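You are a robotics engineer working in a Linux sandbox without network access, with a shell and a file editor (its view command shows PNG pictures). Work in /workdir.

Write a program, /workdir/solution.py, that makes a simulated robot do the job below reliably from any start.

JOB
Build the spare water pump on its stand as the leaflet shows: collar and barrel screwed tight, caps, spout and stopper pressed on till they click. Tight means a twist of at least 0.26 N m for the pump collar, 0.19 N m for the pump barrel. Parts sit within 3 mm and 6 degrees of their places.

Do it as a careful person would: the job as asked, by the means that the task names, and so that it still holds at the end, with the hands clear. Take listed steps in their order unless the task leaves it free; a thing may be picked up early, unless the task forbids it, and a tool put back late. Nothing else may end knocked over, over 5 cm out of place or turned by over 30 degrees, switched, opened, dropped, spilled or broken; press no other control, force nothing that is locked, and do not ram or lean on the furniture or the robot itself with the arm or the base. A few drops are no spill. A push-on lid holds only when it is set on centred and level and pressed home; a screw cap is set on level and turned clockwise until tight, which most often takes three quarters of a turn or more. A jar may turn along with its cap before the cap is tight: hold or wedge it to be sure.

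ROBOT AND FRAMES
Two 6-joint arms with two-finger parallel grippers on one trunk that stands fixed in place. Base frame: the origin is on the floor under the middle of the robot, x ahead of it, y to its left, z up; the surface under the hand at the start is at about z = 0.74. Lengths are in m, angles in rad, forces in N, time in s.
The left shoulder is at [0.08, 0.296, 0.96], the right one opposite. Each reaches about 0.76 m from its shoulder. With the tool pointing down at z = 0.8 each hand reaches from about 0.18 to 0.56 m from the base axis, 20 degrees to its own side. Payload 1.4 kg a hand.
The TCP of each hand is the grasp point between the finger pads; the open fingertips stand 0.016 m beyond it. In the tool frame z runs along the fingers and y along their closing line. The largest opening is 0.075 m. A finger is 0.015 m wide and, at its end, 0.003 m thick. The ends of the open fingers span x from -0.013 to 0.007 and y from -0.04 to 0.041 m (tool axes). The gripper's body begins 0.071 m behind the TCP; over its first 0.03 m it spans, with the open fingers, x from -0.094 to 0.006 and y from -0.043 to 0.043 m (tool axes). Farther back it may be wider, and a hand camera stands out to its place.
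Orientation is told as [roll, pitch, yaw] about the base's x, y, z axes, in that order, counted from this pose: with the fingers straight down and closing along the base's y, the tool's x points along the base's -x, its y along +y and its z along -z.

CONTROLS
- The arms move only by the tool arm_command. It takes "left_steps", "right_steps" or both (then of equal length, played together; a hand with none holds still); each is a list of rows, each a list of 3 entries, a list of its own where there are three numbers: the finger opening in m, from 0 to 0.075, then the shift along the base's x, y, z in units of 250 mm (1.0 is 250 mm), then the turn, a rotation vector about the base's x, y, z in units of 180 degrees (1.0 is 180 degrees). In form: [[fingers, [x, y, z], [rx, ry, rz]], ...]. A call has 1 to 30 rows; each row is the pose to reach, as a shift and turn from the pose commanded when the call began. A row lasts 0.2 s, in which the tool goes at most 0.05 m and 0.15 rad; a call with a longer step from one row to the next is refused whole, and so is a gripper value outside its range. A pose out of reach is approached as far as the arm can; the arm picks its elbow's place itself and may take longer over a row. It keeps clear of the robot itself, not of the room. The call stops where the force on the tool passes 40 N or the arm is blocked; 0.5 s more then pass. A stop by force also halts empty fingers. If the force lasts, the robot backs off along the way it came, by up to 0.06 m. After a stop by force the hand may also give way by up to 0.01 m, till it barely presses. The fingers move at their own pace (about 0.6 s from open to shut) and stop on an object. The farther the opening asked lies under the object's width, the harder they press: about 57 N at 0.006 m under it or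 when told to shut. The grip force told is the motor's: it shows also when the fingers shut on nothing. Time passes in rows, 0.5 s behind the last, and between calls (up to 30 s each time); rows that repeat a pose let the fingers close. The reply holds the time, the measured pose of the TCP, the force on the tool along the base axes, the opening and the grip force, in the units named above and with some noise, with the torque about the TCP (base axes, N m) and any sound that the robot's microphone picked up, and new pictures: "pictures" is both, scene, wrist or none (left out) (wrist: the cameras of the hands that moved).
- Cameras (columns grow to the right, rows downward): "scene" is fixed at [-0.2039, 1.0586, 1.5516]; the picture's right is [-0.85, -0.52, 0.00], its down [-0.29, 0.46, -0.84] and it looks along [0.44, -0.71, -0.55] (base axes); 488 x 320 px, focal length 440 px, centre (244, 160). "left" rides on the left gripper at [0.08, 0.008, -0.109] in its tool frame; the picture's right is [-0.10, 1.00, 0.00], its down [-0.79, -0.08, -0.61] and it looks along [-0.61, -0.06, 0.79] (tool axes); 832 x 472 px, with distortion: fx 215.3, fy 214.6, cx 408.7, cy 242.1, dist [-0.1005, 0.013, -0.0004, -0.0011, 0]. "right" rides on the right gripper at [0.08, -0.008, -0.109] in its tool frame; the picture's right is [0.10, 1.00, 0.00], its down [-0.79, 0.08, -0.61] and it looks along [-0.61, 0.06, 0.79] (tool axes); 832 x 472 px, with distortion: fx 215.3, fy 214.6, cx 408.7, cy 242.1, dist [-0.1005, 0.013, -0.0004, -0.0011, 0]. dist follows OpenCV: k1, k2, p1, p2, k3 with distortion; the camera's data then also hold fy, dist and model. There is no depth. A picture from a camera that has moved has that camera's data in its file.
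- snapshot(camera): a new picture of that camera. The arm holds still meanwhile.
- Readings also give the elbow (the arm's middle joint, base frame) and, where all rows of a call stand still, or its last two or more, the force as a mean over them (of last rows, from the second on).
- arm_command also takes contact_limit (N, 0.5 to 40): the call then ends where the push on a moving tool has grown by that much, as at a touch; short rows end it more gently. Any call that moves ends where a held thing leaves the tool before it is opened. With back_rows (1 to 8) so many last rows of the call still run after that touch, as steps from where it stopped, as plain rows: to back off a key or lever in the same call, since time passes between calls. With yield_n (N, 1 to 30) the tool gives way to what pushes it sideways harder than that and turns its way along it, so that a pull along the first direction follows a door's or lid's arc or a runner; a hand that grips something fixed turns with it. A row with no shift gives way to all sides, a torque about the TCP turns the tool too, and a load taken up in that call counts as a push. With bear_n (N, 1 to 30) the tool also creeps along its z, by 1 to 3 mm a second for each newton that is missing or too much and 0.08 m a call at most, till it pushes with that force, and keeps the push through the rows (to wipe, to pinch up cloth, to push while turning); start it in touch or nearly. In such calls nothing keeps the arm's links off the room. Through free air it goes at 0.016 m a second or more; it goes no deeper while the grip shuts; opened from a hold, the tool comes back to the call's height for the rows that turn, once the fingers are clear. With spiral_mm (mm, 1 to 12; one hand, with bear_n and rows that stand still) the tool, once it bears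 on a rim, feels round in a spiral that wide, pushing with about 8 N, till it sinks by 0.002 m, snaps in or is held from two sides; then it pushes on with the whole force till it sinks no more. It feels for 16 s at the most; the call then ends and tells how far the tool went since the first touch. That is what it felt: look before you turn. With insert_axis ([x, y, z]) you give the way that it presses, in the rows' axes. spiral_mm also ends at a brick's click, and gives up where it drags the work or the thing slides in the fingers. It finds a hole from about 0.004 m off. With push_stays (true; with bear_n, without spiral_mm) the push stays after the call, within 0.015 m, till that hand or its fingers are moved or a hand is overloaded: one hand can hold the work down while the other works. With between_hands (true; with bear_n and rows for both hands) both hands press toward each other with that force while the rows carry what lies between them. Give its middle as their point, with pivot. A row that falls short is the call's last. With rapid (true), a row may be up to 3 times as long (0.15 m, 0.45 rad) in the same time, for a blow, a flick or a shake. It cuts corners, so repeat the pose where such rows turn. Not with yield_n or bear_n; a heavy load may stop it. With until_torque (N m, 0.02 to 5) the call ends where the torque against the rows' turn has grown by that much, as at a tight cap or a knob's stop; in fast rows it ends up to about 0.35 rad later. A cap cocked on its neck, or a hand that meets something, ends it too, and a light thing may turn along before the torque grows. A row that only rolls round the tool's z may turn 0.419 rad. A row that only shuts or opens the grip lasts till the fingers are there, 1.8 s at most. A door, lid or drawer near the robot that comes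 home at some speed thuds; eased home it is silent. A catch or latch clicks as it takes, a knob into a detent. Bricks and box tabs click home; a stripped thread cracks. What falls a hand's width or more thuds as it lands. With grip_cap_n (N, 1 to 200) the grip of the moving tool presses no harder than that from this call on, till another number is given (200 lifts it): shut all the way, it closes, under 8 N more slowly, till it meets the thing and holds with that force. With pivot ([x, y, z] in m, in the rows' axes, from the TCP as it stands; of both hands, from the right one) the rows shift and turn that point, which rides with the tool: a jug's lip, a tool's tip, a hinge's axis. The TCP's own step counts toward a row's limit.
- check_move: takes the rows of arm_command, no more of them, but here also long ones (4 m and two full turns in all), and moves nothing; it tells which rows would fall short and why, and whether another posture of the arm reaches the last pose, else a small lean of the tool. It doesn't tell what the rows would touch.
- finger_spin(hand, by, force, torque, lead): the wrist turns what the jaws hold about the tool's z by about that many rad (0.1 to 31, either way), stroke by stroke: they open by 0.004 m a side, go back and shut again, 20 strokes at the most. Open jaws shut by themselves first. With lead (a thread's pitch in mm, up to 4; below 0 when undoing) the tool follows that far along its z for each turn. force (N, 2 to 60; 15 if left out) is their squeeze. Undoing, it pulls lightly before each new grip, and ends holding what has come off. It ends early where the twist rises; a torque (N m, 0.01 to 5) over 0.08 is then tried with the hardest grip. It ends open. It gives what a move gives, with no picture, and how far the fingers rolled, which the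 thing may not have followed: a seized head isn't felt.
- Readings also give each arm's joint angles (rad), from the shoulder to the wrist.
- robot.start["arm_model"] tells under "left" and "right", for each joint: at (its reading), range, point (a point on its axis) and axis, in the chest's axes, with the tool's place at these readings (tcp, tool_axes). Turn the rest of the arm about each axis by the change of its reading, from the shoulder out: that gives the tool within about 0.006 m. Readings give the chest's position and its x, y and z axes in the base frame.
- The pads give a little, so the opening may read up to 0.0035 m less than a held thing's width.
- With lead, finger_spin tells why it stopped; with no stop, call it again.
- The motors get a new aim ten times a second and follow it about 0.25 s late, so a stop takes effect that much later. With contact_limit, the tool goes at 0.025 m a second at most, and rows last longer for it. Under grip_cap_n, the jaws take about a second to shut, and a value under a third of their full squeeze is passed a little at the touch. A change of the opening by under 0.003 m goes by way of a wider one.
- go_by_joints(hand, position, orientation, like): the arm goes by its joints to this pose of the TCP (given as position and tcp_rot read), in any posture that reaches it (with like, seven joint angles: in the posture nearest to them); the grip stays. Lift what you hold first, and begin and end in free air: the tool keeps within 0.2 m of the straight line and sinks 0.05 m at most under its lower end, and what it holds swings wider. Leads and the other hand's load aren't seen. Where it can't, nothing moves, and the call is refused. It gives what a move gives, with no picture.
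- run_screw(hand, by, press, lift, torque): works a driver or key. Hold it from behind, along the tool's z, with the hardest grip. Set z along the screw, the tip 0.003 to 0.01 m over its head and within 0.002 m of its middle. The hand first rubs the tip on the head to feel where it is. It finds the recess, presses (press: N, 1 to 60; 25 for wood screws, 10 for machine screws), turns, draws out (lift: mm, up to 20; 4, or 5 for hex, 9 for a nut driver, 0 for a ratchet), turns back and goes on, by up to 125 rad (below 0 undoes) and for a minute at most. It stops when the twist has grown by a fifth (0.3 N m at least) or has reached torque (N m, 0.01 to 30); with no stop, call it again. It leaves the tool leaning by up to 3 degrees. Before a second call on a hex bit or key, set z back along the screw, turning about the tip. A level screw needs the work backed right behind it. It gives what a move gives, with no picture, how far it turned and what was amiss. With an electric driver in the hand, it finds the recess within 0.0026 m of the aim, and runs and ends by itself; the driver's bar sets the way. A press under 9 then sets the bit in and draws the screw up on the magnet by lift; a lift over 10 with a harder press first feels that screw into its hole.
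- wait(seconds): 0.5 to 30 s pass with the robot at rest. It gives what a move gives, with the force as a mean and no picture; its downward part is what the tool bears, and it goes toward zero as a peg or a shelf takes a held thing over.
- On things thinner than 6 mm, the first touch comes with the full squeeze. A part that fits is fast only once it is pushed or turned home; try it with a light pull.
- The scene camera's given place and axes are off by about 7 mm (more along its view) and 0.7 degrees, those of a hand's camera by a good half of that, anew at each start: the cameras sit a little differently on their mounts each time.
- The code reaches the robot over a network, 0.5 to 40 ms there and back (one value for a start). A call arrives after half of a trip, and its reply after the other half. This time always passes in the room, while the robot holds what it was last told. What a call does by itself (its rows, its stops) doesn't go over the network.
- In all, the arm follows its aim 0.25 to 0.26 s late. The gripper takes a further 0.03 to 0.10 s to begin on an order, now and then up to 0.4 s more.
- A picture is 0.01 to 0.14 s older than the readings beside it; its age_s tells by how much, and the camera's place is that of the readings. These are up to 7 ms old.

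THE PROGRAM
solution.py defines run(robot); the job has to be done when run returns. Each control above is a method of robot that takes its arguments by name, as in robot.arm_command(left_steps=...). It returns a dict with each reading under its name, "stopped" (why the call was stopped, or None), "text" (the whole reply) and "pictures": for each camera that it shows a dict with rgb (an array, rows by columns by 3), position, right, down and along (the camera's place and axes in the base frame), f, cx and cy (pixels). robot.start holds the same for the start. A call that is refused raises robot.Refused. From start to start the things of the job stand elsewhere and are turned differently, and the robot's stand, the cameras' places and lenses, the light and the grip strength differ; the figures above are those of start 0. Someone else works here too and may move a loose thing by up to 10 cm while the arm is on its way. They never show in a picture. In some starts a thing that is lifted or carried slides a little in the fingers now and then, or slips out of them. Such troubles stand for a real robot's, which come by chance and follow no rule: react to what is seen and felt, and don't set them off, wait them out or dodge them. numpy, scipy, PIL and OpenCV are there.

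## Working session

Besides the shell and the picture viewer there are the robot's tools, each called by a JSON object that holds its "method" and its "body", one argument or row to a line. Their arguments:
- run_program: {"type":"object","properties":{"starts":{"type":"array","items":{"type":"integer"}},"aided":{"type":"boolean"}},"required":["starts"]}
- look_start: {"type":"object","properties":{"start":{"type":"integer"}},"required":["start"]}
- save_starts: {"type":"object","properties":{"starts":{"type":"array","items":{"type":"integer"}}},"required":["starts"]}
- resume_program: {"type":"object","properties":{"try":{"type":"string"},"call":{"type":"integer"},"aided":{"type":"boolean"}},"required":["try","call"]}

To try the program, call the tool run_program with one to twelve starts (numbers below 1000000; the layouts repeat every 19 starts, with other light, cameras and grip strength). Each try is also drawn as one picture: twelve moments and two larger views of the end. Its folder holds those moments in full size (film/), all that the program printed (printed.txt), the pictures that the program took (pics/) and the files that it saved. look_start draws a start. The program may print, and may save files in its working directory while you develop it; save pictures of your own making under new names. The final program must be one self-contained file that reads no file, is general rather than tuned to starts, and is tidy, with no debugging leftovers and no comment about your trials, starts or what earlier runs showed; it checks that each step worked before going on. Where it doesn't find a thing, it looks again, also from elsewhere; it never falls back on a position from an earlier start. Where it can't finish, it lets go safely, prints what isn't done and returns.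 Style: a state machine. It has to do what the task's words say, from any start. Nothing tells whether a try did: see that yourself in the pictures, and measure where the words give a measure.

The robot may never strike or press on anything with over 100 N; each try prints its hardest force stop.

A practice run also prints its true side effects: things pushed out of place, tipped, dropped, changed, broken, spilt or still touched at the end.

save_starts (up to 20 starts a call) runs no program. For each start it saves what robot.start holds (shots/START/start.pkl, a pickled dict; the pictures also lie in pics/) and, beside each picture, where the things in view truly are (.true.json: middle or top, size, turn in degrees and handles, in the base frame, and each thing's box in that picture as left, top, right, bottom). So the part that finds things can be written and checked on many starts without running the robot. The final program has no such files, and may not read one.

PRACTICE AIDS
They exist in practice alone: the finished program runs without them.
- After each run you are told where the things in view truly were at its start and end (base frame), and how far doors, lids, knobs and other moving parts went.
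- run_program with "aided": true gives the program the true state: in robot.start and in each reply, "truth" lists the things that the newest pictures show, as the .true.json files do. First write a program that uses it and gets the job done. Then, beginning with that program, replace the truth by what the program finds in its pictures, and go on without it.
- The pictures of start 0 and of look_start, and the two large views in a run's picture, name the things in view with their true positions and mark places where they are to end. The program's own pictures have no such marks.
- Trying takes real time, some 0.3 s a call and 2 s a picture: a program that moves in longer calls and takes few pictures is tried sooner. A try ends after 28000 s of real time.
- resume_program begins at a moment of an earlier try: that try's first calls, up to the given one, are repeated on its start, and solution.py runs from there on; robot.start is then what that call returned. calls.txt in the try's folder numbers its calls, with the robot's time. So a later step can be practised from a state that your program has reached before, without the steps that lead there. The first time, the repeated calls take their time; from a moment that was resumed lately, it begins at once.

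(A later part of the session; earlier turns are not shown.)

```bash
cd /workdir; sed -n 85,112p src/20_parts.py; sed -n 1,65p src/30_vision.py; cat src/35_search.py
```

```text
}


class Step(namedtuple("Step", "name joint host seat mouth grip width early slack")):
    """One step of the leaflet. Heights are those of the part's foot over the stand's foot.

    The part goes onto its `host`, touches the pump first at `mouth` and ends at `seat`. The pads take it
    `grip` over its foot, where it is `width` wide, and let it go `early` over its seat. Within `slack` of
    that height it is past every ledge that could hold it up."""


STEPS = {name: Step(name, joint, host, *np.array(sizes) * MM) for name, joint, host, *sizes in (
    ("stand", "stood", None, 0, 0, 81, 48.2, 0, 0),
    ("seal", "laid", "stand", 82, 90, 12, 47.4, 4, 2.5),
    ("collar", "screwed", "stand", 77, 93, 12, 57, 6, 5),
    ("tube", "laid", "collar", 27, 96.4, 82, 21.2, 0, 7),
    ("pin", "laid", "tube", 101, 110.5, 15, 13, 3, 4),
    ("valve cap", "pressed", "tube", 101, 119, 17, 26.8, 0, 6),
    ("spring", "laid", "valve cap", 97, 124, 29, 32.6, 0, 8),
    ("bellows", "laid", "collar", 97, 131.3, 31, 40.2, 0, 6),
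    ("plunger", "laid", "bellows", 130, 136.7, 31, 33.6, 0, 4),
    ("barrel", "screwed", "collar", 97, 170, 38, 55.2, 6, 2.4),
    ("push cap", "pressed", "plunger", 160, 170, 9, 43, 0, 6),
    ("spout", "pressed", "collar", 98, 110.6, 41, 10.2, 0, 7),
    ("stopper", "pressed", "collar", 102, 110, 18, 13.6, 0, 5))}
SOCKETS = {"spout": SPOUT_SOCKET, "stopper": VENT_SOCKET}
SPOUT_BEND = np.array([0, -6, 57.5]) * MM
PITCH, PAD = 3 * MM, 11 * MM


# ---------------------------------------------------------------- estimation

class Belief:
    """A Kalman filter over the poses of all frames and the errors of both arms."""

    def __init__(self):
        self.spread = np.zeros((0, 0))
        self.members = []

    def add(self, member, sigma):
        size = len(self.spread)
        member.belief, member.slot = self, slice(size, size + len(sigma))
        self.members.append(member)
        self.spread = np.pad(self.spread, (0, len(sigma)))
        self.forget(member, sigma)

    def forget(self, member, sigma):
        self.spread[member.slot, :] = self.spread[:, member.slot] = 0
        self.loosen(member, sigma)

    def loosen(self, member, sigma):
        self.spread[member.slot, member.slot] += np.diag(np.square(sigma))

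    def fade(self, frame, share, sigma):
        """Keep only a share of what is known about a small pose error that changes as things move."""
        frame.local = pose(turn(share * rotvec(frame.local[:3, :3])), share * frame.local[:3, 3])
        self.spread[frame.slot, :] *= share
        self.spread[:, frame.slot] *= share
        self.loosen(frame, sigma * np.sqrt(1 - share ** 2))

    def nudge(self, step):
        for member in self.members:
            member.nudge(step[member.slot])

    def solve(self, information, pull, moved):
        """The total change of the state, given evidence taken after a change of `moved`."""
        system = np.eye(len(moved)) + information @ self.spread
        return self.spread @ np.linalg.solve(system, pull + information @ moved)

    def learn(self, information):
        spread = np.linalg.solve(np.eye(len(self.spread)) + self.spread @ information, self.spread)
        self.spread = (spread + spread.T) / 2

    def observe(self, rates, misses, sigma):
        """Take in measurements that differ from the belief by `misses`."""
        rates = rates / np.reshape(sigma, (-1, 1))
        self.nudge(self.solve(rates.T @ rates, rates.T @ (misses / sigma), np.zeros(len(self.spread))))
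        self.learn(rates.T @ rates)


def doubt(across, along=None, lean=0.0, spin=0.0):
    """Standard deviations of a frame (mm, degrees): across and along its z, leaning, spinning."""
    along = across if along is None else along
    return np.array([across * MM, across * MM, along * MM, lean * DEG, lean * DEG, spin * DEG])


class Frame:
    """A pose in the belief, relative to a parent frame or to the base."""

    def __init__(self, belief, parent=None, local=None, sigma=np.zeros(6)):
        self.parent, self.local = parent, np.eye(4) if local is None else local
        belief.add(self, sigma)



# ---------------------------------------------------------------- finding things

def hues(view, board, blockers):
    """Redness, blueness and brightness of each pixel, measured against the colour of the board."""
    image = cv2.GaussianBlur(np.float32(view.image), (0, 0), 1.0)
    points = carry(board.pose(), grid(np.linspace(-0.36, 0.36, 48), np.linspace(-0.13, 0.13, 16)))
    colours = sample(image, view.pixels(points))[view.shows(points, blockers)]
    if len(colours) < 20:
        return None
    red, green, blue = np.moveaxis(np.log(image / (np.median(colours, axis=0) + 1) + 0.15), 2, 0)
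    return red - green, blue - green, (red + green + blue) / 3 - np.log(1.15)


def best_place(votes, points, template, spins):
    """The pose at which a template, a function of its own x and y, gathers most votes on a map."""
    offsets = grid(*[np.arange(-44, 45) * np.linalg.norm(points[1, 0] - points[0, 0])] * 2)
    scores = np.array([cv2.filter2D(np.float32(votes), -1, np.float32(template(*(offsets @ turn(spin * UP)).T[:2]).T),
                                    borderType=cv2.BORDER_CONSTANT) for spin in spins])
    k, i, j = np.unravel_index(scores.argmax(), scores.shape)
    return pose(turn(spins[k] * UP), points[i, j])


def board_guess(views, blockers):
    """Where the pictures show a green area of the board's size."""
    points, votes = grid(np.arange(0.1, 0.8, 0.01), np.arange(-0.7, 0.9, 0.01), BOARD_TOP), 0
    for view, hands in zip(views, blockers):
        red, green, _ = np.log(sample(cv2.blur(view.image, (5, 5)), view.pixels(points)) + 4).transpose(2, 0, 1)
        seen = view.shows(points, hands)
        votes = votes + seen * (2 * ramp(green - red, *np.percentile((green - red)[seen], [40, 90])) - 1)
    return best_place(votes, points, lambda x, y: (abs(x) < BOARD_SIZE[0]) & (abs(y) < BOARD_SIZE[1]),
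                      np.arange(-120, -59, 3) * DEG)


def fit_board(view, board, blockers):
    """Fit the board to the area that has its colour, which shadows along its edges don't have."""
    colours = hues(view, board, blockers)
    if colours is None:
        return 0
    red, blue, light = colours
    area = np.uint8((red < 0.05) & (red > -0.15) & (abs(blue) < 0.12) & (light < 0.42))
    sketch = copy.copy(view)
    sketch.lens, sketch.focal, sketch.centre = np.zeros(5), np.array([200.0, 200.0]), np.array([420.0, 280.0])
    rays = grid(np.arange(-420, 420) / 200, np.arange(-280, 280) / 200, 1).transpose(1, 0, 2)
    area = cv2.remap(cv2.dilate(cv2.erode(area, np.ones((7, 7))), np.ones((9, 9))), np.float32(view.local_pixels(rays)),
                     None, cv2.INTER_NEAREST)
    border = max(cv2.findContours(area, cv2.RETR_EXTERNAL, cv2.CHAIN_APPROX_NONE)[0], key=cv2.contourArea)
    sketch.image = np.dstack([cv2.GaussianBlur(cv2.fillPoly(0 * area + 200, [cv2.convexHull(border)], 0), (0, 0), 1)] * 3)
    sketch.covers = view.covers
    return sketch.fit([board], blockers, (60, 45, 30, 20, 14, 10, 7, 5, 4, 3))[board]


class Sighting:
    """A view that is kept for searching, with images of how like each part's colour its pixels are."""

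    BENCH = 0.005 * grid(np.arange(-111, 111), np.arange(-38, 61))

    def __init__(self, view, board, hands, colours):
        self.view, self.board = copy.copy(view), board
        self.view.camera, self.hands = view.camera.frozen(board), [hand.frozen(board) for hand in hands]
        red, blue, light = colours
        bench = carry(board.pose(), self.BENCH)
        self.seen = self.view.shows(bench[1::3, 1::3], hands).repeat(3, 0).repeat(3, 1)
        beside = (abs(self.BENCH[..., :2]) - BOARD_SIZE).max(2)
        table = view.pixels(bench)[self.seen & (beside > 0.015) & (beside < 0.06) & (self.BENCH[..., 1] > -0.15)]
        table_blue, table_light = (np.median(sample(image, table[None])) if len(table) else usual
                                   for image, usual in ((blue, -0.05), (light, 0.45)))
        likeness = {None: np.min([ramp(red, 0.02, 0.06), ramp(red, 0.26, 0.2), ramp(blue - table_blue, 0.018, 0.045),
                                  ramp(blue, 0.2, 0.12), ramp(light, -0.25, 0)], axis=0),
                    "leaflet": ramp(light - table_light, 0.1, 0.4)}
        for name, (a, b) in HUES.items():
            along, across = (red * a + blue * b) / np.hypot(a, b), abs(red * b - blue * a) / np.hypot(a, b)
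            likeness[name] = ramp(along / np.hypot(a, b), 0.3, 0.65) * ramp(across - 0.2 * along, 0.13, 0.03)
        likeness["stand"] = np.maximum(likeness["stand"], 0.5 * np.min([ramp(red + blue, 0.05, 0.12), ramp(red, 0.2, 0.15),
                                                                  ramp(blue, 0.01, 0.04), ramp(light, 0.25, 0.1)], axis=0))
        self.images = {name: np.uint8(255 * image) for name, image in likeness.items()}

    def likeness(self, body):
        return self.images.get(body.name, self.images[None])

    def map(self, body, height):
        """How like the body the bench looks, on a level at that height over the board."""
        return self.seen * sample(self.likeness(body),
                                  self.view.pixels(carry(self.board.pose(), self.BENCH + height * UP))) / 255


def leaflet_guess(leaflet, sightings):
    """Where a bright sheet of the leaflet's width rises from the table, in the board's frame."""
    votes = sum(s.map(leaflet, -4 * MM) for s in sightings) / (sum(s.seen for s in sightings) + 0.5)
    points = Sighting.BENCH[::2, ::2] + (TABLE - BOARD_TOP) * UP
    foot = best_place((votes * (Sighting.BENCH[..., 1] > BOARD_SIZE[1]))[::2, ::2], points,
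                      lambda x, y: (abs(y) < 0.035) * (abs(x) < 0.26) * np.where((abs(x) < 0.21) & (y > -MM), 1, -1),
                      np.arange(-21, 22, 3) * DEG)
    return foot @ shift(y=91 * MM)


Find = namedtuple("Find", "score place part")


def merit(option):
    return option.score


class Finder:
    """Looks for parts in kept views: first by their colour, then by their outline in each resting pose."""

    SHIFTS = grid(*[np.linspace(-0.024, 0.024, 33)] * 2)
    RING = np.array([turn(k * np.pi / 16 * UP)[:, 0] for k in range(32)])

    def __init__(self, cell, sightings):
        self.cell, self.sightings = cell, sightings

    def spots(self, part, height):
        """Places on the bench where something has about the part's colour and size."""
        size = np.clip(np.ptp(part.core[:, 0]) / 0.01, 1.2, 5)
        votes = 0
        for sighting in self.sightings:
            like = np.float32(sighting.map(part, height))
            blob = cv2.GaussianBlur(like, (0, 0), 0.6 * size) - cv2.GaussianBlur(like, (0, 0), 2 * size)
            votes = votes + np.sqrt(np.maximum(cv2.dilate(blob, np.ones((3, 3))), 0))
        votes = cv2.GaussianBlur(votes / (sum(s.seen for s in self.sightings) + 0.5), (0, 0), 1)
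        peaks = (votes == cv2.dilate(votes, np.ones((7, 7)))) & (votes > 0.1)
        return Sighting.BENCH[peaks][np.argsort(-votes[peaks])]

    def poses(self, part, spot, rest):
        """Ways in which the part may rest so at a spot: flat on a surface, or leaning over an edge."""
        if rest is part.rests[0] and part.name == "spout":
            return [SPOUT_HOLDER]
        floors = self.cell.floor(spot + (part.radius + 10 * MM) * self.RING, part)
        supports = [shift(z=height) for height in np.unique(floors)]
        if np.ptp(floors) and rest is part.rests[0] and part.radius > 0.012 and part.name != "stand":
            across = np.cross(UP, unit((floors.mean() - floors) @ self.RING))
            supports += [pose(turn(lean * across), (floors.min() + lean * part.radius) * UP)
                         for lean in np.ptp(floors) / part.radius * np.array([0.6, 0.85])]
        return [pose(t=spot) @ support @ pose(turn(k * 105 * DEG * UP)) @ rest
                for k in range(1 if abs(rest[2, 2]) > 0.99 else 24) for support in supports]

    def stands(self, part, place):
        """Whether a part could stand upright so, neither sunk into an edge nor afloat."""
        def gaps(radius):
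            ring = carry(place, radius * self.RING)
            return ring[:, 2] - self.cell.floor(ring, part)

        if part.name in ("spout", "stand") or tilt(place) < DEG:
            return part.name in ("spout", "stand") or gaps(part.radius - 3 * MM).min() > -MM and gaps(3 * MM).min() < MM
        return gaps(5 * MM).max() > 2 * MM and gaps(part.radius + 2 * MM)[carry(place, self.RING)[:, 2].argmax()] < 9 * MM

    def judge(self, part, solids, place, sightings):
        """How well the views show the solids near a pose, and the pose shifted to where they do best."""
        ghost, board = copy.copy(part), self.cell.board.pose()
        ghost.parent, ghost.local, ghost.solids = None, board @ place, solids
        middle, total, weight = carry(place, part.middle), np.zeros(self.SHIFTS.shape[:2]), 0.15
        for sighting, blockers in sightings:
            view = sighting.view
            outline = view.outline(ghost, blockers)
            share = len(outline) / max(outline.total, 1)
            if share > 0.4 and len(outline) > 7:
                shifts = view.pixels(carry(board, middle + self.SHIFTS)) - view.pixels(carry(board, middle))
                reach = int(min(np.abs(shifts).max(), 30)) + 2
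                score = cv2.dilate(view.matches(outline, reach, sighting.likeness(part)), np.ones((3, 3)))
                score = np.maximum(score, 0.85 * cv2.dilate(score, np.ones((7, 7))))
                total, weight = total + share * sample(score, shifts + reach), weight + share
        total = cv2.GaussianBlur(total, (0, 0), 0.6)
        return total.max() / weight, pose(t=self.SHIFTS[np.unravel_index(total.argmax(), total.shape)]) @ place

    def witnesses(self, part, middle):
        """The sightings that show a place best, each with the bodies that hide some of what is around it."""
        point, found = carry(self.cell.board.pose(), middle), []
        around = point + part.size * np.vstack([np.eye(3), -np.eye(3), np.zeros(3)]) * 0.8
        others = [body for body in self.cell.things() if body is not part]
        for sighting in self.sightings:
            view = sighting.view
            if view.covers(point):
                blockers = [body for body in sighting.hands + others if view.hidden(around, [body]).any()]
                sight = point - view.camera.place()
                quality = view.shows(around, blockers).mean() ** 2 * (sight @ view.camera.pose()[:3, 2]) / (sight @ sight) ** 1.5
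                found.append((quality, sighting, blockers))
        return [entry[1:] for entry in sorted(found, key=lambda entry: -entry[0])[:4] if entry[0] > 0]

    def best(self, part, rest, spot):
        """The best match of the part's core at a spot. Standing firm is preferred where it fits about as well."""
        def rated(place, witnesses):
            score, place = self.judge(part, part.solids[:None if part.name == "spout" else 1], place, witnesses)
            return Find(score - (0.07 if rest is not part.rests[0] else 0 if self.stands(part, place) else 0.15), place, part)

        witnesses, tried = self.witnesses(part, spot + carry(rest, part.middle)[2] * UP), []
        for place in self.poses(part, spot, rest):
            tried.append(rated(place, witnesses[:1]))
            if len(tried) == 7 and max(tried, key=merit).score < 0.18:
                break
        return max((rated(find.place, witnesses) if find.score > 0.15 else find for find in sorted(tried, key=merit)[-4:]),
                   key=merit)

    def spun(self, part, place):
        """The pose turned about the core's axis to where the rest of the part fits best."""
        witnesses = self.witnesses(part, carry(place, part.middle))[:2]
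        spins = [place @ pose(turn(k * 6 * DEG * UP)) for k in range(30 if part.name == "stand" else 60)]
        return max(spins, key=lambda T: self.judge(part, part.solids, T, witnesses)[0])

    def vacant(self, spot, room):
        return all(np.hypot(*(spot - carry(part.local, part.middle))[:2]) > room + np.ptp(part.core, axis=0).min() / 2
                   for part in self.cell.loose())

    def finds(self, part, rests, near):
        """Matches at the likeliest spots that no known part takes up, if asked only around `near`."""
        for rest in rests:
            if rest is part.rests[0] and part.name == "spout":
                spots = [carry(SPOUT_HOLDER, part.middle) * [1, 1, 0]]
            else:
                spots = [spot for spot in self.spots(part, carry(rest, part.middle)[2] - 3 * MM)
                         if self.vacant(spot, 0) and (near is None or np.hypot(*(spot - near)[:2]) < 0.15)]
            yield from (self.best(part, rest, spot) for spot in spots[:5 if part.name in HUES else 24 // len(rests) + 4])

    def search(self, parts, near=None):
        """Enter the parts that are found in the belief: first those that clearly stand upright, then the rest."""
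        for least, count in ((0.66, 1), (0.33, None)):
            finds = [find for part in parts if not part.known for find in self.finds(part, part.rests[:count], near)]
            for score, place, part in sorted(finds, key=merit, reverse=True):
                if score > least and not part.known and self.vacant(carry(place, part.middle), 2 * MM):
                    if part.name in ("stand", "collar"):
                        place = self.spun(part, place)
                    firm = tilt(place) < DEG and part.name != "spout"
                    part.put(self.cell.board, place, doubt(4, 0.3, 0.1, 5) if firm else doubt(4, 1.5, 3, 5))
                    part.known = True
```

```bash
cd /workdir; cat src/40_arm.py src/50_hand.py
```

```text
# ---------------------------------------------------------------- arms

class Kinematics:
    """Closed-form kinematics of one arm. Joints: base, shoulder, elbow, wrist pitch, wrist yaw, roll."""

    UPPER, FORE, CRANK, WRIST, HAND, OFFSET = 0.264, 0.2523, 0.2402, 0.0741, 0.166, 0.044

    def __init__(self, model, chest):
        self.sign = -model["axis"][0][2]
        self.base = np.array([*model["point"][0][:2], model["point"][1][2]]) + chest
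        self.low, self.high = np.delete(np.array(model["range"]), 2, 0).T
        self.low[2] = self.CRANK + 0.3

    def plane(self, base_angle):
        a = -self.sign * base_angle
        out, side = np.array([np.cos(a), np.sin(a), 0]), np.array([-np.sin(a), np.cos(a), 0])
        return side, lambda lean: np.sin(lean) * out + np.cos(lean) * UP

    def chain(self, q):
        """A point on each joint's axis, the axes, and the pose of the tool."""
        side, way = self.plane(q[0])
        shoulder = self.base + 0.02 * way(np.pi / 2)
        elbow = shoulder + self.UPPER * way(q[1])
        wrist = elbow + self.FORE * way(q[1] + q[2] - self.CRANK)
        lean, yaw = q[1] + q[2] + q[3], self.sign * (q[4] - np.pi / 2)
        knuckle = wrist + self.WRIST * way(lean)
        z = way(lean) * np.cos(yaw) + side * np.sin(yaw)
        x = turn(-self.sign * q[5] * z) @ way(lean + np.pi / 2)
        tool = pose(np.column_stack([x, np.cross(z, x), z]), knuckle + self.HAND * z + self.OFFSET * x)
        axes = [-self.sign * UP, side, side, side, -self.sign * way(lean + np.pi / 2), -self.sign * z]
        return np.array([self.base, shoulder, elbow, wrist, knuckle, knuckle]), np.array(axes), tool

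    def forward(self, q):
        return self.chain(q)[2]

    def links(self, q, first):
        """Points along the arm from one joint to the last, and in the motor that stands out from the wrist."""
        points, axes, _ = self.chain(q)
        motor = points[4] + 0.06 * self.sign * axes[4] + 0.1 * (points[3] - points[4])
        return np.vstack([np.linspace(a, b, 7) for a, b in zip(points[first:4], points[first + 1:])] + [motor])

    def joints(self, T):
        """Joint angles for a pose of the tool; beyond its reach the elbow bends the wrong way."""
        x, z = T[:3, 0], T[:3, 2]
        knuckle = T[:3, 3] - self.HAND * z - self.OFFSET * x - self.base
        base = -self.sign * heading(knuckle)
        side, way = self.plane(base)
        lean = np.arctan2(z @ way(np.pi / 2), z[2]) % (2 * np.pi)
        wrist = knuckle - self.WRIST * way(lean)
        out, up = wrist @ way(np.pi / 2) - 0.02, wrist[2]
        cosine = max((out ** 2 + up ** 2 - self.UPPER ** 2 - self.FORE ** 2) / (2 * self.UPPER * self.FORE), -1)
        bend = np.arccos(cosine) if cosine < 1 else 4 * (1 - cosine)
        shoulder = np.arctan2(out, up) - np.arctan2(self.FORE * np.sin(bend), self.UPPER + self.FORE * np.cos(bend))
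        front = way(lean + np.pi / 2)
        return np.array([base, shoulder, bend + self.CRANK, lean - shoulder - bend - self.CRANK,
                         np.pi / 2 + self.sign * np.arcsin(np.clip(z @ side, -1, 1)),
                         -self.sign * np.arctan2(x @ np.cross(z, front), x @ front)])

    def room(self, q):
        """How far the nearest joint is from its end; negative if it is past it."""
        return min((q - self.low).min(), (self.high - q).min())

    def within_reach(self, T):
        q = self.joints(T)
        return T if self.room(q) > 0.005 else self.forward(np.clip(q, self.low + 0.005, self.high - 0.005))


class ArmError:
    """Where the tool truly is for given readings: a skewed mount, joint offsets and sag, all learned."""

    SIGMA = np.array([0.01] * 3 + [0.025] * 2 + [0.02, 0.025, 0.025, 0.05, 0.05, 0.04] + [0.001, 0.002, 0.005, 0.02])
    MASSES = (1.5, 1.0, 0.5, 0.9)

    def __init__(self, belief, kinematics):
        self.kinematics, self.values = kinematics, np.zeros(len(self.SIGMA))
        self.read = self.cached = None
        belief.add(self, self.SIGMA)

    def nudge(self, step):
        self.values, self.cached = self.values + step, None

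    def note(self, read):
        self.read, self.cached = read, None

    def correct(self, read):
        """The true pose for a pose as read, and how it moves with each error."""
        points, axes, tool = self.kinematics.chain(self.kinematics.joints(read))
        weights = [(points[1] + points[2]) / 2, (points[2] + points[3]) / 2, points[4], points[4] + 0.07 * tool[:3, 2]]
        sag = np.array([sum(-9.8 * mass * np.cross(at - points[j], UP) @ axes[j]
                            for mass, at in zip(self.MASSES[j - 1:], weights[j - 1:])) for j in (1, 2, 3, 4)])
        angles = self.values[3:11] + np.r_[0, 0, 0, sag * self.values[11:], 0]
        motion, twists = pose(t=self.values[:3]), []
        for point, axis, angle in zip([points[0], points[0], *points], [*np.eye(3)[:2], *axes], angles):
            moved = motion[:3, :3] @ axis
            twists.append(np.r_[np.cross(carry(motion, point), moved), moved])
            motion = motion @ about(point, axis * angle)
        twists = np.array(twists).T
        return motion @ read, np.hstack([np.eye(6)[:, :3], twists, twists[:, 3:7] * sag])

    def reading_for(self, true, rounds=5):
        read = true
        for _ in range(rounds):
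            read = read @ inverse(self.correct(read)[0]) @ true
        return read

    def pose(self):
        self.cached = self.cached or self.correct(self.read)
        return self.cached[0]

    def rates(self):
        self.pose()
        rates = np.zeros((6, len(self.belief.spread)))
        rates[:, self.slot] = self.cached[1]
        return rates


class Setback(Exception):
    """A move or a step didn't go as planned."""


class Arm:
    """One arm: its frames in the belief, and its moves. Goals are true poses of the tool, aims are as read."""

    OPEN, NARROW = 0.075, 0.03
    SHAKE = np.array([0.006, 0.02, -0.02, 0.018, 0.016, 0.012])
    LAG = np.array([[-0.005, -0.005, -0.003, -0.03, -0.03, -0.03], [0.005, 0.005, 0.008, 0.03, 0.03, 0.03]])

    def __init__(self, cell, side):
        start = cell.robot.start
        self.cell, self.side, self.opening, self.held, self.pinch = cell, side, self.OPEN, None, None
        self.kinematics = Kinematics(start["arm_model"][side], start["chest position"])
        self.error = ArmError(cell.belief, self.kinematics)
        self.tool, self.read = Frame(cell.belief, self.error), np.eye(4)
        self.fingers = Body(cell.belief, "fingers", finger_solids(self.OPEN), DARK, self.tool)
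        self.hand = Body(cell.belief, "hand", hand_solids(self.OPEN), DARK, self.tool)
        self.note(start)
        self.aim, self.lag, self.free = self.read, np.zeros(6), None
        outward = np.sign(self.kinematics.base[1]) * 35 * DEG
        self.home = self.kinematics.joints(pose(hand_axes(outward, -0.3), self.kinematics.base * [1, 1, 0]
                                                + turn(outward * UP) @ [0.28, 0, 1.02]))
        self.mount = inverse(self.read) @ camera_pose(start["pictures"][side])
        self.camera = Frame(cell.belief, self.tool, self.mount, doubt(3, 3, 0.35, 0.35))

    def note(self, reply):
        roll, pitch, yaw = reply[self.side + "_tcp_rot"]
        self.moved_to(pose(hand_axes(yaw, pitch, roll), reply[self.side + "_position"]))
        self.gap, self.force = reply[self.side + "_finger_gap"], np.array(reply[self.side + "_contact_force"])
        self.fingers.shape(finger_solids(round(self.gap, 4)))
        self.hand.shape(hand_solids(round(self.gap, 3)))

    def moved_to(self, read):
        change = inverse(self.read) @ read
        moved = np.linalg.norm(change[:3, 3]) / 0.1 + np.linalg.norm(rotvec(change[:3, :3])) / 0.5
        self.read = read
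        self.error.note(read)
        if moved > 0.01:
            self.cell.belief.fade(self.tool, np.exp(-moved), doubt(0.6, 0.6, 0.1, 0.15))

    def pose(self):
        return self.tool.pose()

    def reading_for(self, goal):
        return self.error.reading_for(goal @ inverse(self.tool.local))

    def joints(self):
        return self.kinematics.joints(self.read)

    def joints_for(self, goal):
        return self.kinematics.joints(self.error.reading_for(goal, 1))

    def ahead(self, read):
        """The aim at which the soft arm comes to rest at a reading."""
        return pose(turn(self.lag[3:]) @ read[:3, :3], read[:3, 3] + self.lag[:3])

    def aim_for(self, goal):
        return self.ahead(self.reading_for(goal))

    def call(self, aims, **options):
        """Send the arm through some aims. Tells why it ended short, if it did."""
        aims = [self.kinematics.within_reach(aim) for aim in aims]
        rows = [[min(self.opening, self.OPEN), list((T[:3, 3] - self.aim[:3, 3]) / 0.25),
                 list(rotvec(T[:3, :3] @ self.aim[:3, :3].T) / np.pi)] for T in aims]
        reply = self.cell.note(self.cell.robot.arm_command(**{self.side + "_steps": rows}, **options))
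        self.cell.listen(self, reply["text"])
        stop = reply["stopped"] or ("out of reach" if "out of reach" in reply["text"] else None)
        self.aim = self.read if stop else aims[-1]
        if self.held and self.gap < 0.5 * STEPS[self.held.name].width:
            part = self.held
            self.cell.lose(part)
            raise Setback(f"the {part.name} slipped out of the fingers")
        return stop

    @staticmethod
    def line(start, end, stride=0.048, twist=0.145):
        step, spin = end[:3, 3] - start[:3, 3], rotvec(end[:3, :3] @ start[:3, :3].T)
        count = int(max(np.linalg.norm(step) / stride, np.linalg.norm(spin) / twist)) + 1
        return [pose(turn(spin * k / count) @ start[:3, :3], start[:3, 3] + step * k / count)
                for k in range(1, count + 1)]

    def follow(self, aims, **options):
        """Like call, for any number of aims at any distance."""
        aims = [T for a, b in zip([self.aim] + aims, aims) for T in self.line(a, b)]
        while aims:
            turned = np.cumsum([np.linalg.norm(rotvec(a[:3, :3].T @ b[:3, :3])) for a, b in zip([self.aim] + aims, aims)])
            count = min(30, int((turned < 3.1).sum()))
            stop, aims = self.call(aims[:count], **options), aims[count:]
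            if stop:
                return stop
        return None

    def go(self, aims):
        stop = self.follow(aims)
        if stop:
            raise Setback(f"the {self.side} arm was stopped: {stop}")

    def straight(self, goal, stride=0.012):
        self.go(self.line(self.aim, self.aim_for(goal), stride))

    def move(self, way):
        """Shift the hand; where it can't rise straight, the whole arm leans back."""
        aim = pose(t=way) @ self.aim
        if self.kinematics.room(self.kinematics.joints(aim)) < 0:
            aim = self.kinematics.forward(self.kinematics.joints(self.aim) - [0, way[2] / 0.42, 0, 0, 0, 0])
        if way.any():
            aims = self.line(self.aim, aim, 0.005)
            self.go(self.shaken(aims, [0.5] * len(aims)) + aims[-1:])

    def shaken(self, aims, strengths):
        """Aims with all joints rocking about them, so that friction can't hold the joints back."""
        rows = []
        for k, (aim, strength) in enumerate(zip(aims, strengths)):
            signs = np.array([(-1) ** ((k + 1) // 2)] + 5 * [(-1) ** (k // 2)])
            rows.append(self.kinematics.forward(self.kinematics.joints(aim) + strength * self.SHAKE * signs))
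        return rows

    def settle(self, goal, within=0.6 * MM, tries=2):
        """Come to rest at a goal in free air, learning how far the arm stays behind its aim."""
        wanted = self.reading_for(goal)
        for _ in range(tries):
            aim = self.ahead(wanted)
            aims = self.line(self.aim, aim, 0.006)[:-1]
            self.go(self.shaken(aims + [aim] * 12, [0.7] * len(aims) + list(np.linspace(1.05, 0.15, 12))) + [aim])
            miss = np.r_[(wanted - self.read)[:3, 3], rotvec(wanted[:3, :3] @ self.read[:3, :3].T)]
            if miss[2] < -9 * MM or np.hypot(*miss[:2]) > 10 * MM:
                raise Setback(f"something is in the way of the {self.side} hand")
            gain = 0.4 + 0.3 * ramp(abs(miss) / ([MM] * 3 + [0.004] * 3), 1, 4)
            self.lag = np.clip(self.lag + gain * miss, *self.LAG)
            if np.linalg.norm(miss[:3] * [1, 1, 0.4]) < within:
                return

    def glide(self, goal, strength=0.75, rows=8):
        """Go a short way in touch with things, rocking slightly."""
        aims = self.line(self.aim, self.aim_for(goal), 0.002)
        aims += aims[-1:] * max(2, rows - len(aims))
        self.go(self.shaken(aims, [strength] * len(aims)) + aims[-1:])

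    def rock(self, goal, radius):
        """Press lightly toward a goal while circling around it."""
        aim = self.aim_for(goal)
        aims = [pose(t=radius * turn(k * 15 * DEG * UP)[:, 0]) @ aim for k in range(24)] + [aim] * 4
        self.go(self.shaken(aims, [0.9] * len(aims)) + [aim])

    def relax(self, sink=0.0):
        """Stop pressing on whatever the hand touches, but for a slight push downward."""
        self.go(self.line(self.aim, lifted(self.ahead(self.read), -sink), 0.006))

    def grip(self, opening, **options):
        self.opening = opening
        self.call([self.aim] * 3, **options)

    def release(self, opening):
        """Open the fingers, but not against anything that stands beside them."""
        before = self.gap
        self.grip(opening)
        if self.gap < min(opening, self.OPEN) - 3 * MM:
            self.grip((before + self.gap) / 2)

    def hold(self, part, point):
        """Note that the fingers have closed on a point of a part."""
        part.attach(self.tool)
        self.held, self.pinch = part, point
        self.centre(doubt(1 + abs(carry(part.local, point)[1]) / MM, 0.7, 1, 2))

    def centre(self, sigma):
        """The held part may have shifted by about sigma, but its axis is midway between the pads."""
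        part, belief = self.held, self.cell.belief
        belief.loosen(part, sigma)
        points, across = self.pinch - np.outer([0, 0.02], UP), part.local[1, :3]
        rates = np.zeros((2, len(belief.spread)))
        rates[:, part.slot] = np.hstack([[across] * 2, np.cross(points, across)])
        belief.observe(rates, -carry(part.local, points)[:, 1], np.array([0.3, 0.6]) * MM)

    def calibrate(self, views):
        """Find where the camera sits on the hand: there the open fingers stand out dark in all views."""
        outline = views[0].outline(self.fingers)
        offsets = np.stack(np.meshgrid(*[np.arange(-15, 16, 1.5)] * 2, np.arange(-18, 19, 3)), -1).reshape(-1, 1, 3) * MM
        pixels = views[0].local_pixels(carry(inverse(self.camera.pose()), outline.points) - offsets)
        light = sum(np.log(cv2.blur(np.float32(view.image).mean(2), (3, 3)) + 8) for view in views) / len(views)
        rise = sample(light, pixels + 1.5 * outline.normals) - sample(light, pixels - 1.5 * outline.normals)
        best = offsets[np.tanh(rise / 0.3).mean(1).argmax(), 0]
        self.camera.put(self.tool, self.camera.local @ pose(t=best), doubt(1.5, 2.5, 0.35, 0.35))

    def look(self):
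        return self.view(self.cell.note(self.cell.robot.snapshot(camera=self.side)))

    def view(self, reply):
        picture = reply["pictures"][self.side]
        self.moved_to(camera_pose(picture) @ inverse(self.mount))
        return View(picture, self.camera)


class Cell:
    """The two arms and all that is known about the bench."""

    def __init__(self, robot):
        self.robot, self.belief, self.clicked, self.misses = robot, Belief(), set(), 0
        self.arms = [Arm(self, side) for side in ("left", "right")]
        self.board = Body(self.belief, "board", BOARD, DARK, blur=0.25)
        self.holders = Body(self.belief, "holders", HOLDERS, LIGHT, self.board, blur=0.4)
        self.leaflet = Body(self.belief, "leaflet", LEAFLET, LIGHT, self.board, blur=2)
        self.parts = {name: Part(self.belief, name, self.board) for name in STEPS}
        self.stand, self.readings = self.parts["stand"], {}
        self.note(robot.start)

    def note(self, reply):
        if "left_position" in reply or "right_position" in reply:
            self.readings = {**self.readings, **reply, "pictures": None, "text": ""}
            for arm in self.arms:
                arm.note(self.readings)
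        return reply

    def listen(self, arm, text):
        """A snap tells that the part at hand has clicked on, a pop that it has come off again."""
        pressed = [part for part in self.pump() + [arm.held] if part and STEPS[part.name].joint == "pressed"]
        for sound in re.findall(r"\b(?:snap|pop)\b", text) if pressed else ():
            part = min(pressed, key=lambda part: (part is not arm.held, np.linalg.norm(part.place() - arm.pose()[:3, 3])))
            self.clicked = self.clicked | {part} if sound == "snap" else self.clicked - {part}

    def other(self, arm):
        return self.arms[arm is self.arms[0]]

    def loose(self):
        return [part for part in self.parts.values() if part.known and part.parent is self.board]

    def pump(self):
        """The stand and what is on it."""
        return [part for part in self.parts.values() if self.stand.known and self.stand in (part, part.parent)]

    def things(self):
        return [body for body in (self.leaflet, self.holders, *self.parts.values())
                if body.known and (self.stand.known or body.parent is not self.stand)]

    def hands(self):
        return [body for arm in self.arms for body in (arm.fingers, arm.hand)]

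    def floor(self, points, part=None):
        """The height of what lies under points, all in the board's frame: table, board or the stand's plate."""
        heights = np.where((abs(points[..., :2]) < BOARD_SIZE).all(-1), 0, TABLE - BOARD_TOP)
        if self.stand.known and part is not self.stand:
            local = carry(inverse(self.stand.pose()) @ self.board.pose(), points)
            heights[(abs(local[..., :2]) < PLATE[:2]).all(-1)] = PLATE[2]
        return heights

    def seat(self, part):
        """Where a part belongs: upright on the stand, over the part that takes it."""
        step = STEPS[part.name]
        host = self.parts[step.host]
        host = host.local if host.parent is self.stand else np.eye(4) if host is self.stand else (
            inverse(self.stand.pose()) @ self.seat(host))
        place = pose(turn(heading(host[:, 0]) * UP), host[:3, 3]) @ SOCKETS.get(part.name, np.eye(4))
        return self.stand.pose() @ lifted(place, step.seat - place[2, 3])

    def lose(self, part):
        """Forget where a part is; its frame keeps the place where it was last."""
        part.attach(self.board)
        part.known = False
        for arm in self.arms:
            arm.held = None if arm.held is part else arm.held

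    def sighting(self, view):
        colours = hues(view, self.board, self.hands() + self.pump())
        return [Sighting(view, self.board, self.hands(), colours)] if colours else []

    def study(self, arm, view, focus=(), count=6):
        """Fit the fingers, the bodies in focus and the largest others. Tells how well each shows, if at all."""
        blockers, eye = self.things() + self.hands(), view.camera.place()
        others = sorted((body for body in self.things() if body not in (*focus, self.leaflet)
                         and view.covers(carry(body.pose(), body.middle))),
                        key=lambda body: np.linalg.norm(body.place() - eye) / min(body.size, 0.05))
        shown = {}
        for body in (arm.fingers, *others[:2], *focus, *others[2:]):
            if body in focus or len(shown) <= count:
                score = view.locate(body, blockers)
                shown.update({} if score is None else {body: score})
        view.fit([body for body, score in shown.items() if score > body.least], blockers)
        return shown

    def see(self, arm, focus=(), view=None):
        """Take a picture and learn from it. It is a setback if something in focus isn't at its place."""
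        view = view or arm.look()
        shown, gone = self.study(arm, view, focus), []
        for part in self.loose():
            family = [body for body in (self.pump() if part is self.stand else [part]) if body in shown]
            if any(shown[body] > body.least for body in family):
                self.misses *= part is not self.stand
            elif family and (part in focus or view.clear(part, self.things() + self.hands())) and self.trace(arm, view, part):
                print(f"The {part.name} was not at its place" + ("; found it again." if part.known else "."))
                gone.append(part)
        for part in set(gone) & {*focus, self.stand}:
            raise Setback(f"the {part.name} has moved")
        return shown

    def trace(self, arm, view, part):
        """Look nearby for a part that doesn't show; tells if it's gone. The stand, often in shadow, gets some grace."""
        place, spread, part.known = part.local, self.belief.spread.copy(), False
        Finder(self, self.sighting(view)).search([part], place[:3, 3])
        if part is self.stand:
            self.misses += 1
            if self.misses < 4 and (not part.known or np.linalg.norm((part.local - place)[:3, 3]) < 0.01):
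                part.local, self.belief.spread, part.known = place, spread, True
                return False
        if part.known:
            self.study(arm, view, [part], 0)
        return True

    def examine(self, arm, part):
        """See a part that is to be picked; one that stands on an edge may lean over it."""
        view, spot = arm.look(), part.local[:3, 3] * [1, 1, 0]
        if part.parent is self.board and part.name not in ("stand", "spout") and tilt(part.local) < 30 * DEG:
            places = [place @ pose(turn(heading(part.local[:, 0]) * UP))
                      for place in Finder(self, []).poses(part, spot, part.rests[0])]
            if len(places) > 1 and view.choose(part, places, self.things() + self.hands(), 0.05):
                self.belief.loosen(part, doubt(4, 1.5, 3, 2))
        return self.see(arm, [part], view)

    def inspect(self, arm, focus=()):
        """See how a part sits in the fingers: it may have slid down in them, or swung about the pads."""
        part, view = arm.held, arm.look()
        self.study(arm, view, count=0)
        down = -arm.pose()[2, :3] * [1, 0, 1]
        places = [pose(t=slide * MM * down) @ about(carry(part.local, arm.pinch), [0, angle * DEG, 0]) @ part.local
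                  for slide in (0, 4, 8) for angle in range(-20, 21, 5)]
        if view.choose(part, places, self.things() + self.hands(), 0.15, 0.5, reach=2):
            print(f"The {part.name} has shifted in the fingers.")
            arm.centre(doubt(2, 2.5, 2.5, 2))
        else:
            arm.centre(doubt(0.7, 1.5, 0.6, 0.7))
        return self.see(arm, [*focus, part], view)

    def find_spin(self, arm, part):
        """See a part that has been turned on the pump."""
        view = arm.look()
        if not part.round:
            view.choose(part, [part.local @ pose(turn(angle * DEG * UP)) for angle in range(-84, 85, 8)],
                        self.things() + self.hands(), 0.06)
        return self.see(arm, [part], view)

    def take_stock(self, shots):
        """Find everything from scratch in pictures that are kept with their arms and readings."""
        def replay():
            for arm, readings, reply in shots:
                self.note(readings)
                yield arm, arm.view(reply)
            self.note(now)

        now, sightings = self.readings, []
        for arm in () if self.leaflet.known else self.arms:
            arm.calibrate([view for owner, view in replay() if owner is arm])
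        for arm, view in replay():
            self.study(arm, view)
            fit_board(view, self.board, self.hands())
            sightings += self.sighting(view)
        if not self.leaflet.known:
            self.leaflet.put(self.board, leaflet_guess(self.leaflet, sightings), doubt(12, 0.3, 0.1, 3))
        self.leaflet.known = self.holders.known = True
        Finder(self, sightings).search(self.parts.values())
        for arm in self.arms:
            self.belief.loosen(arm.error, 0.2 * ArmError.SIGMA)
            self.belief.loosen(arm.camera, doubt(0.5, 0.5, 0.1, 0.1))
        for arm, view in replay():
            self.study(arm, view, count=14)
            view.fit([self.leaflet], self.things() + self.hands(), (10, 7, 5, 4, 3, 2))
```

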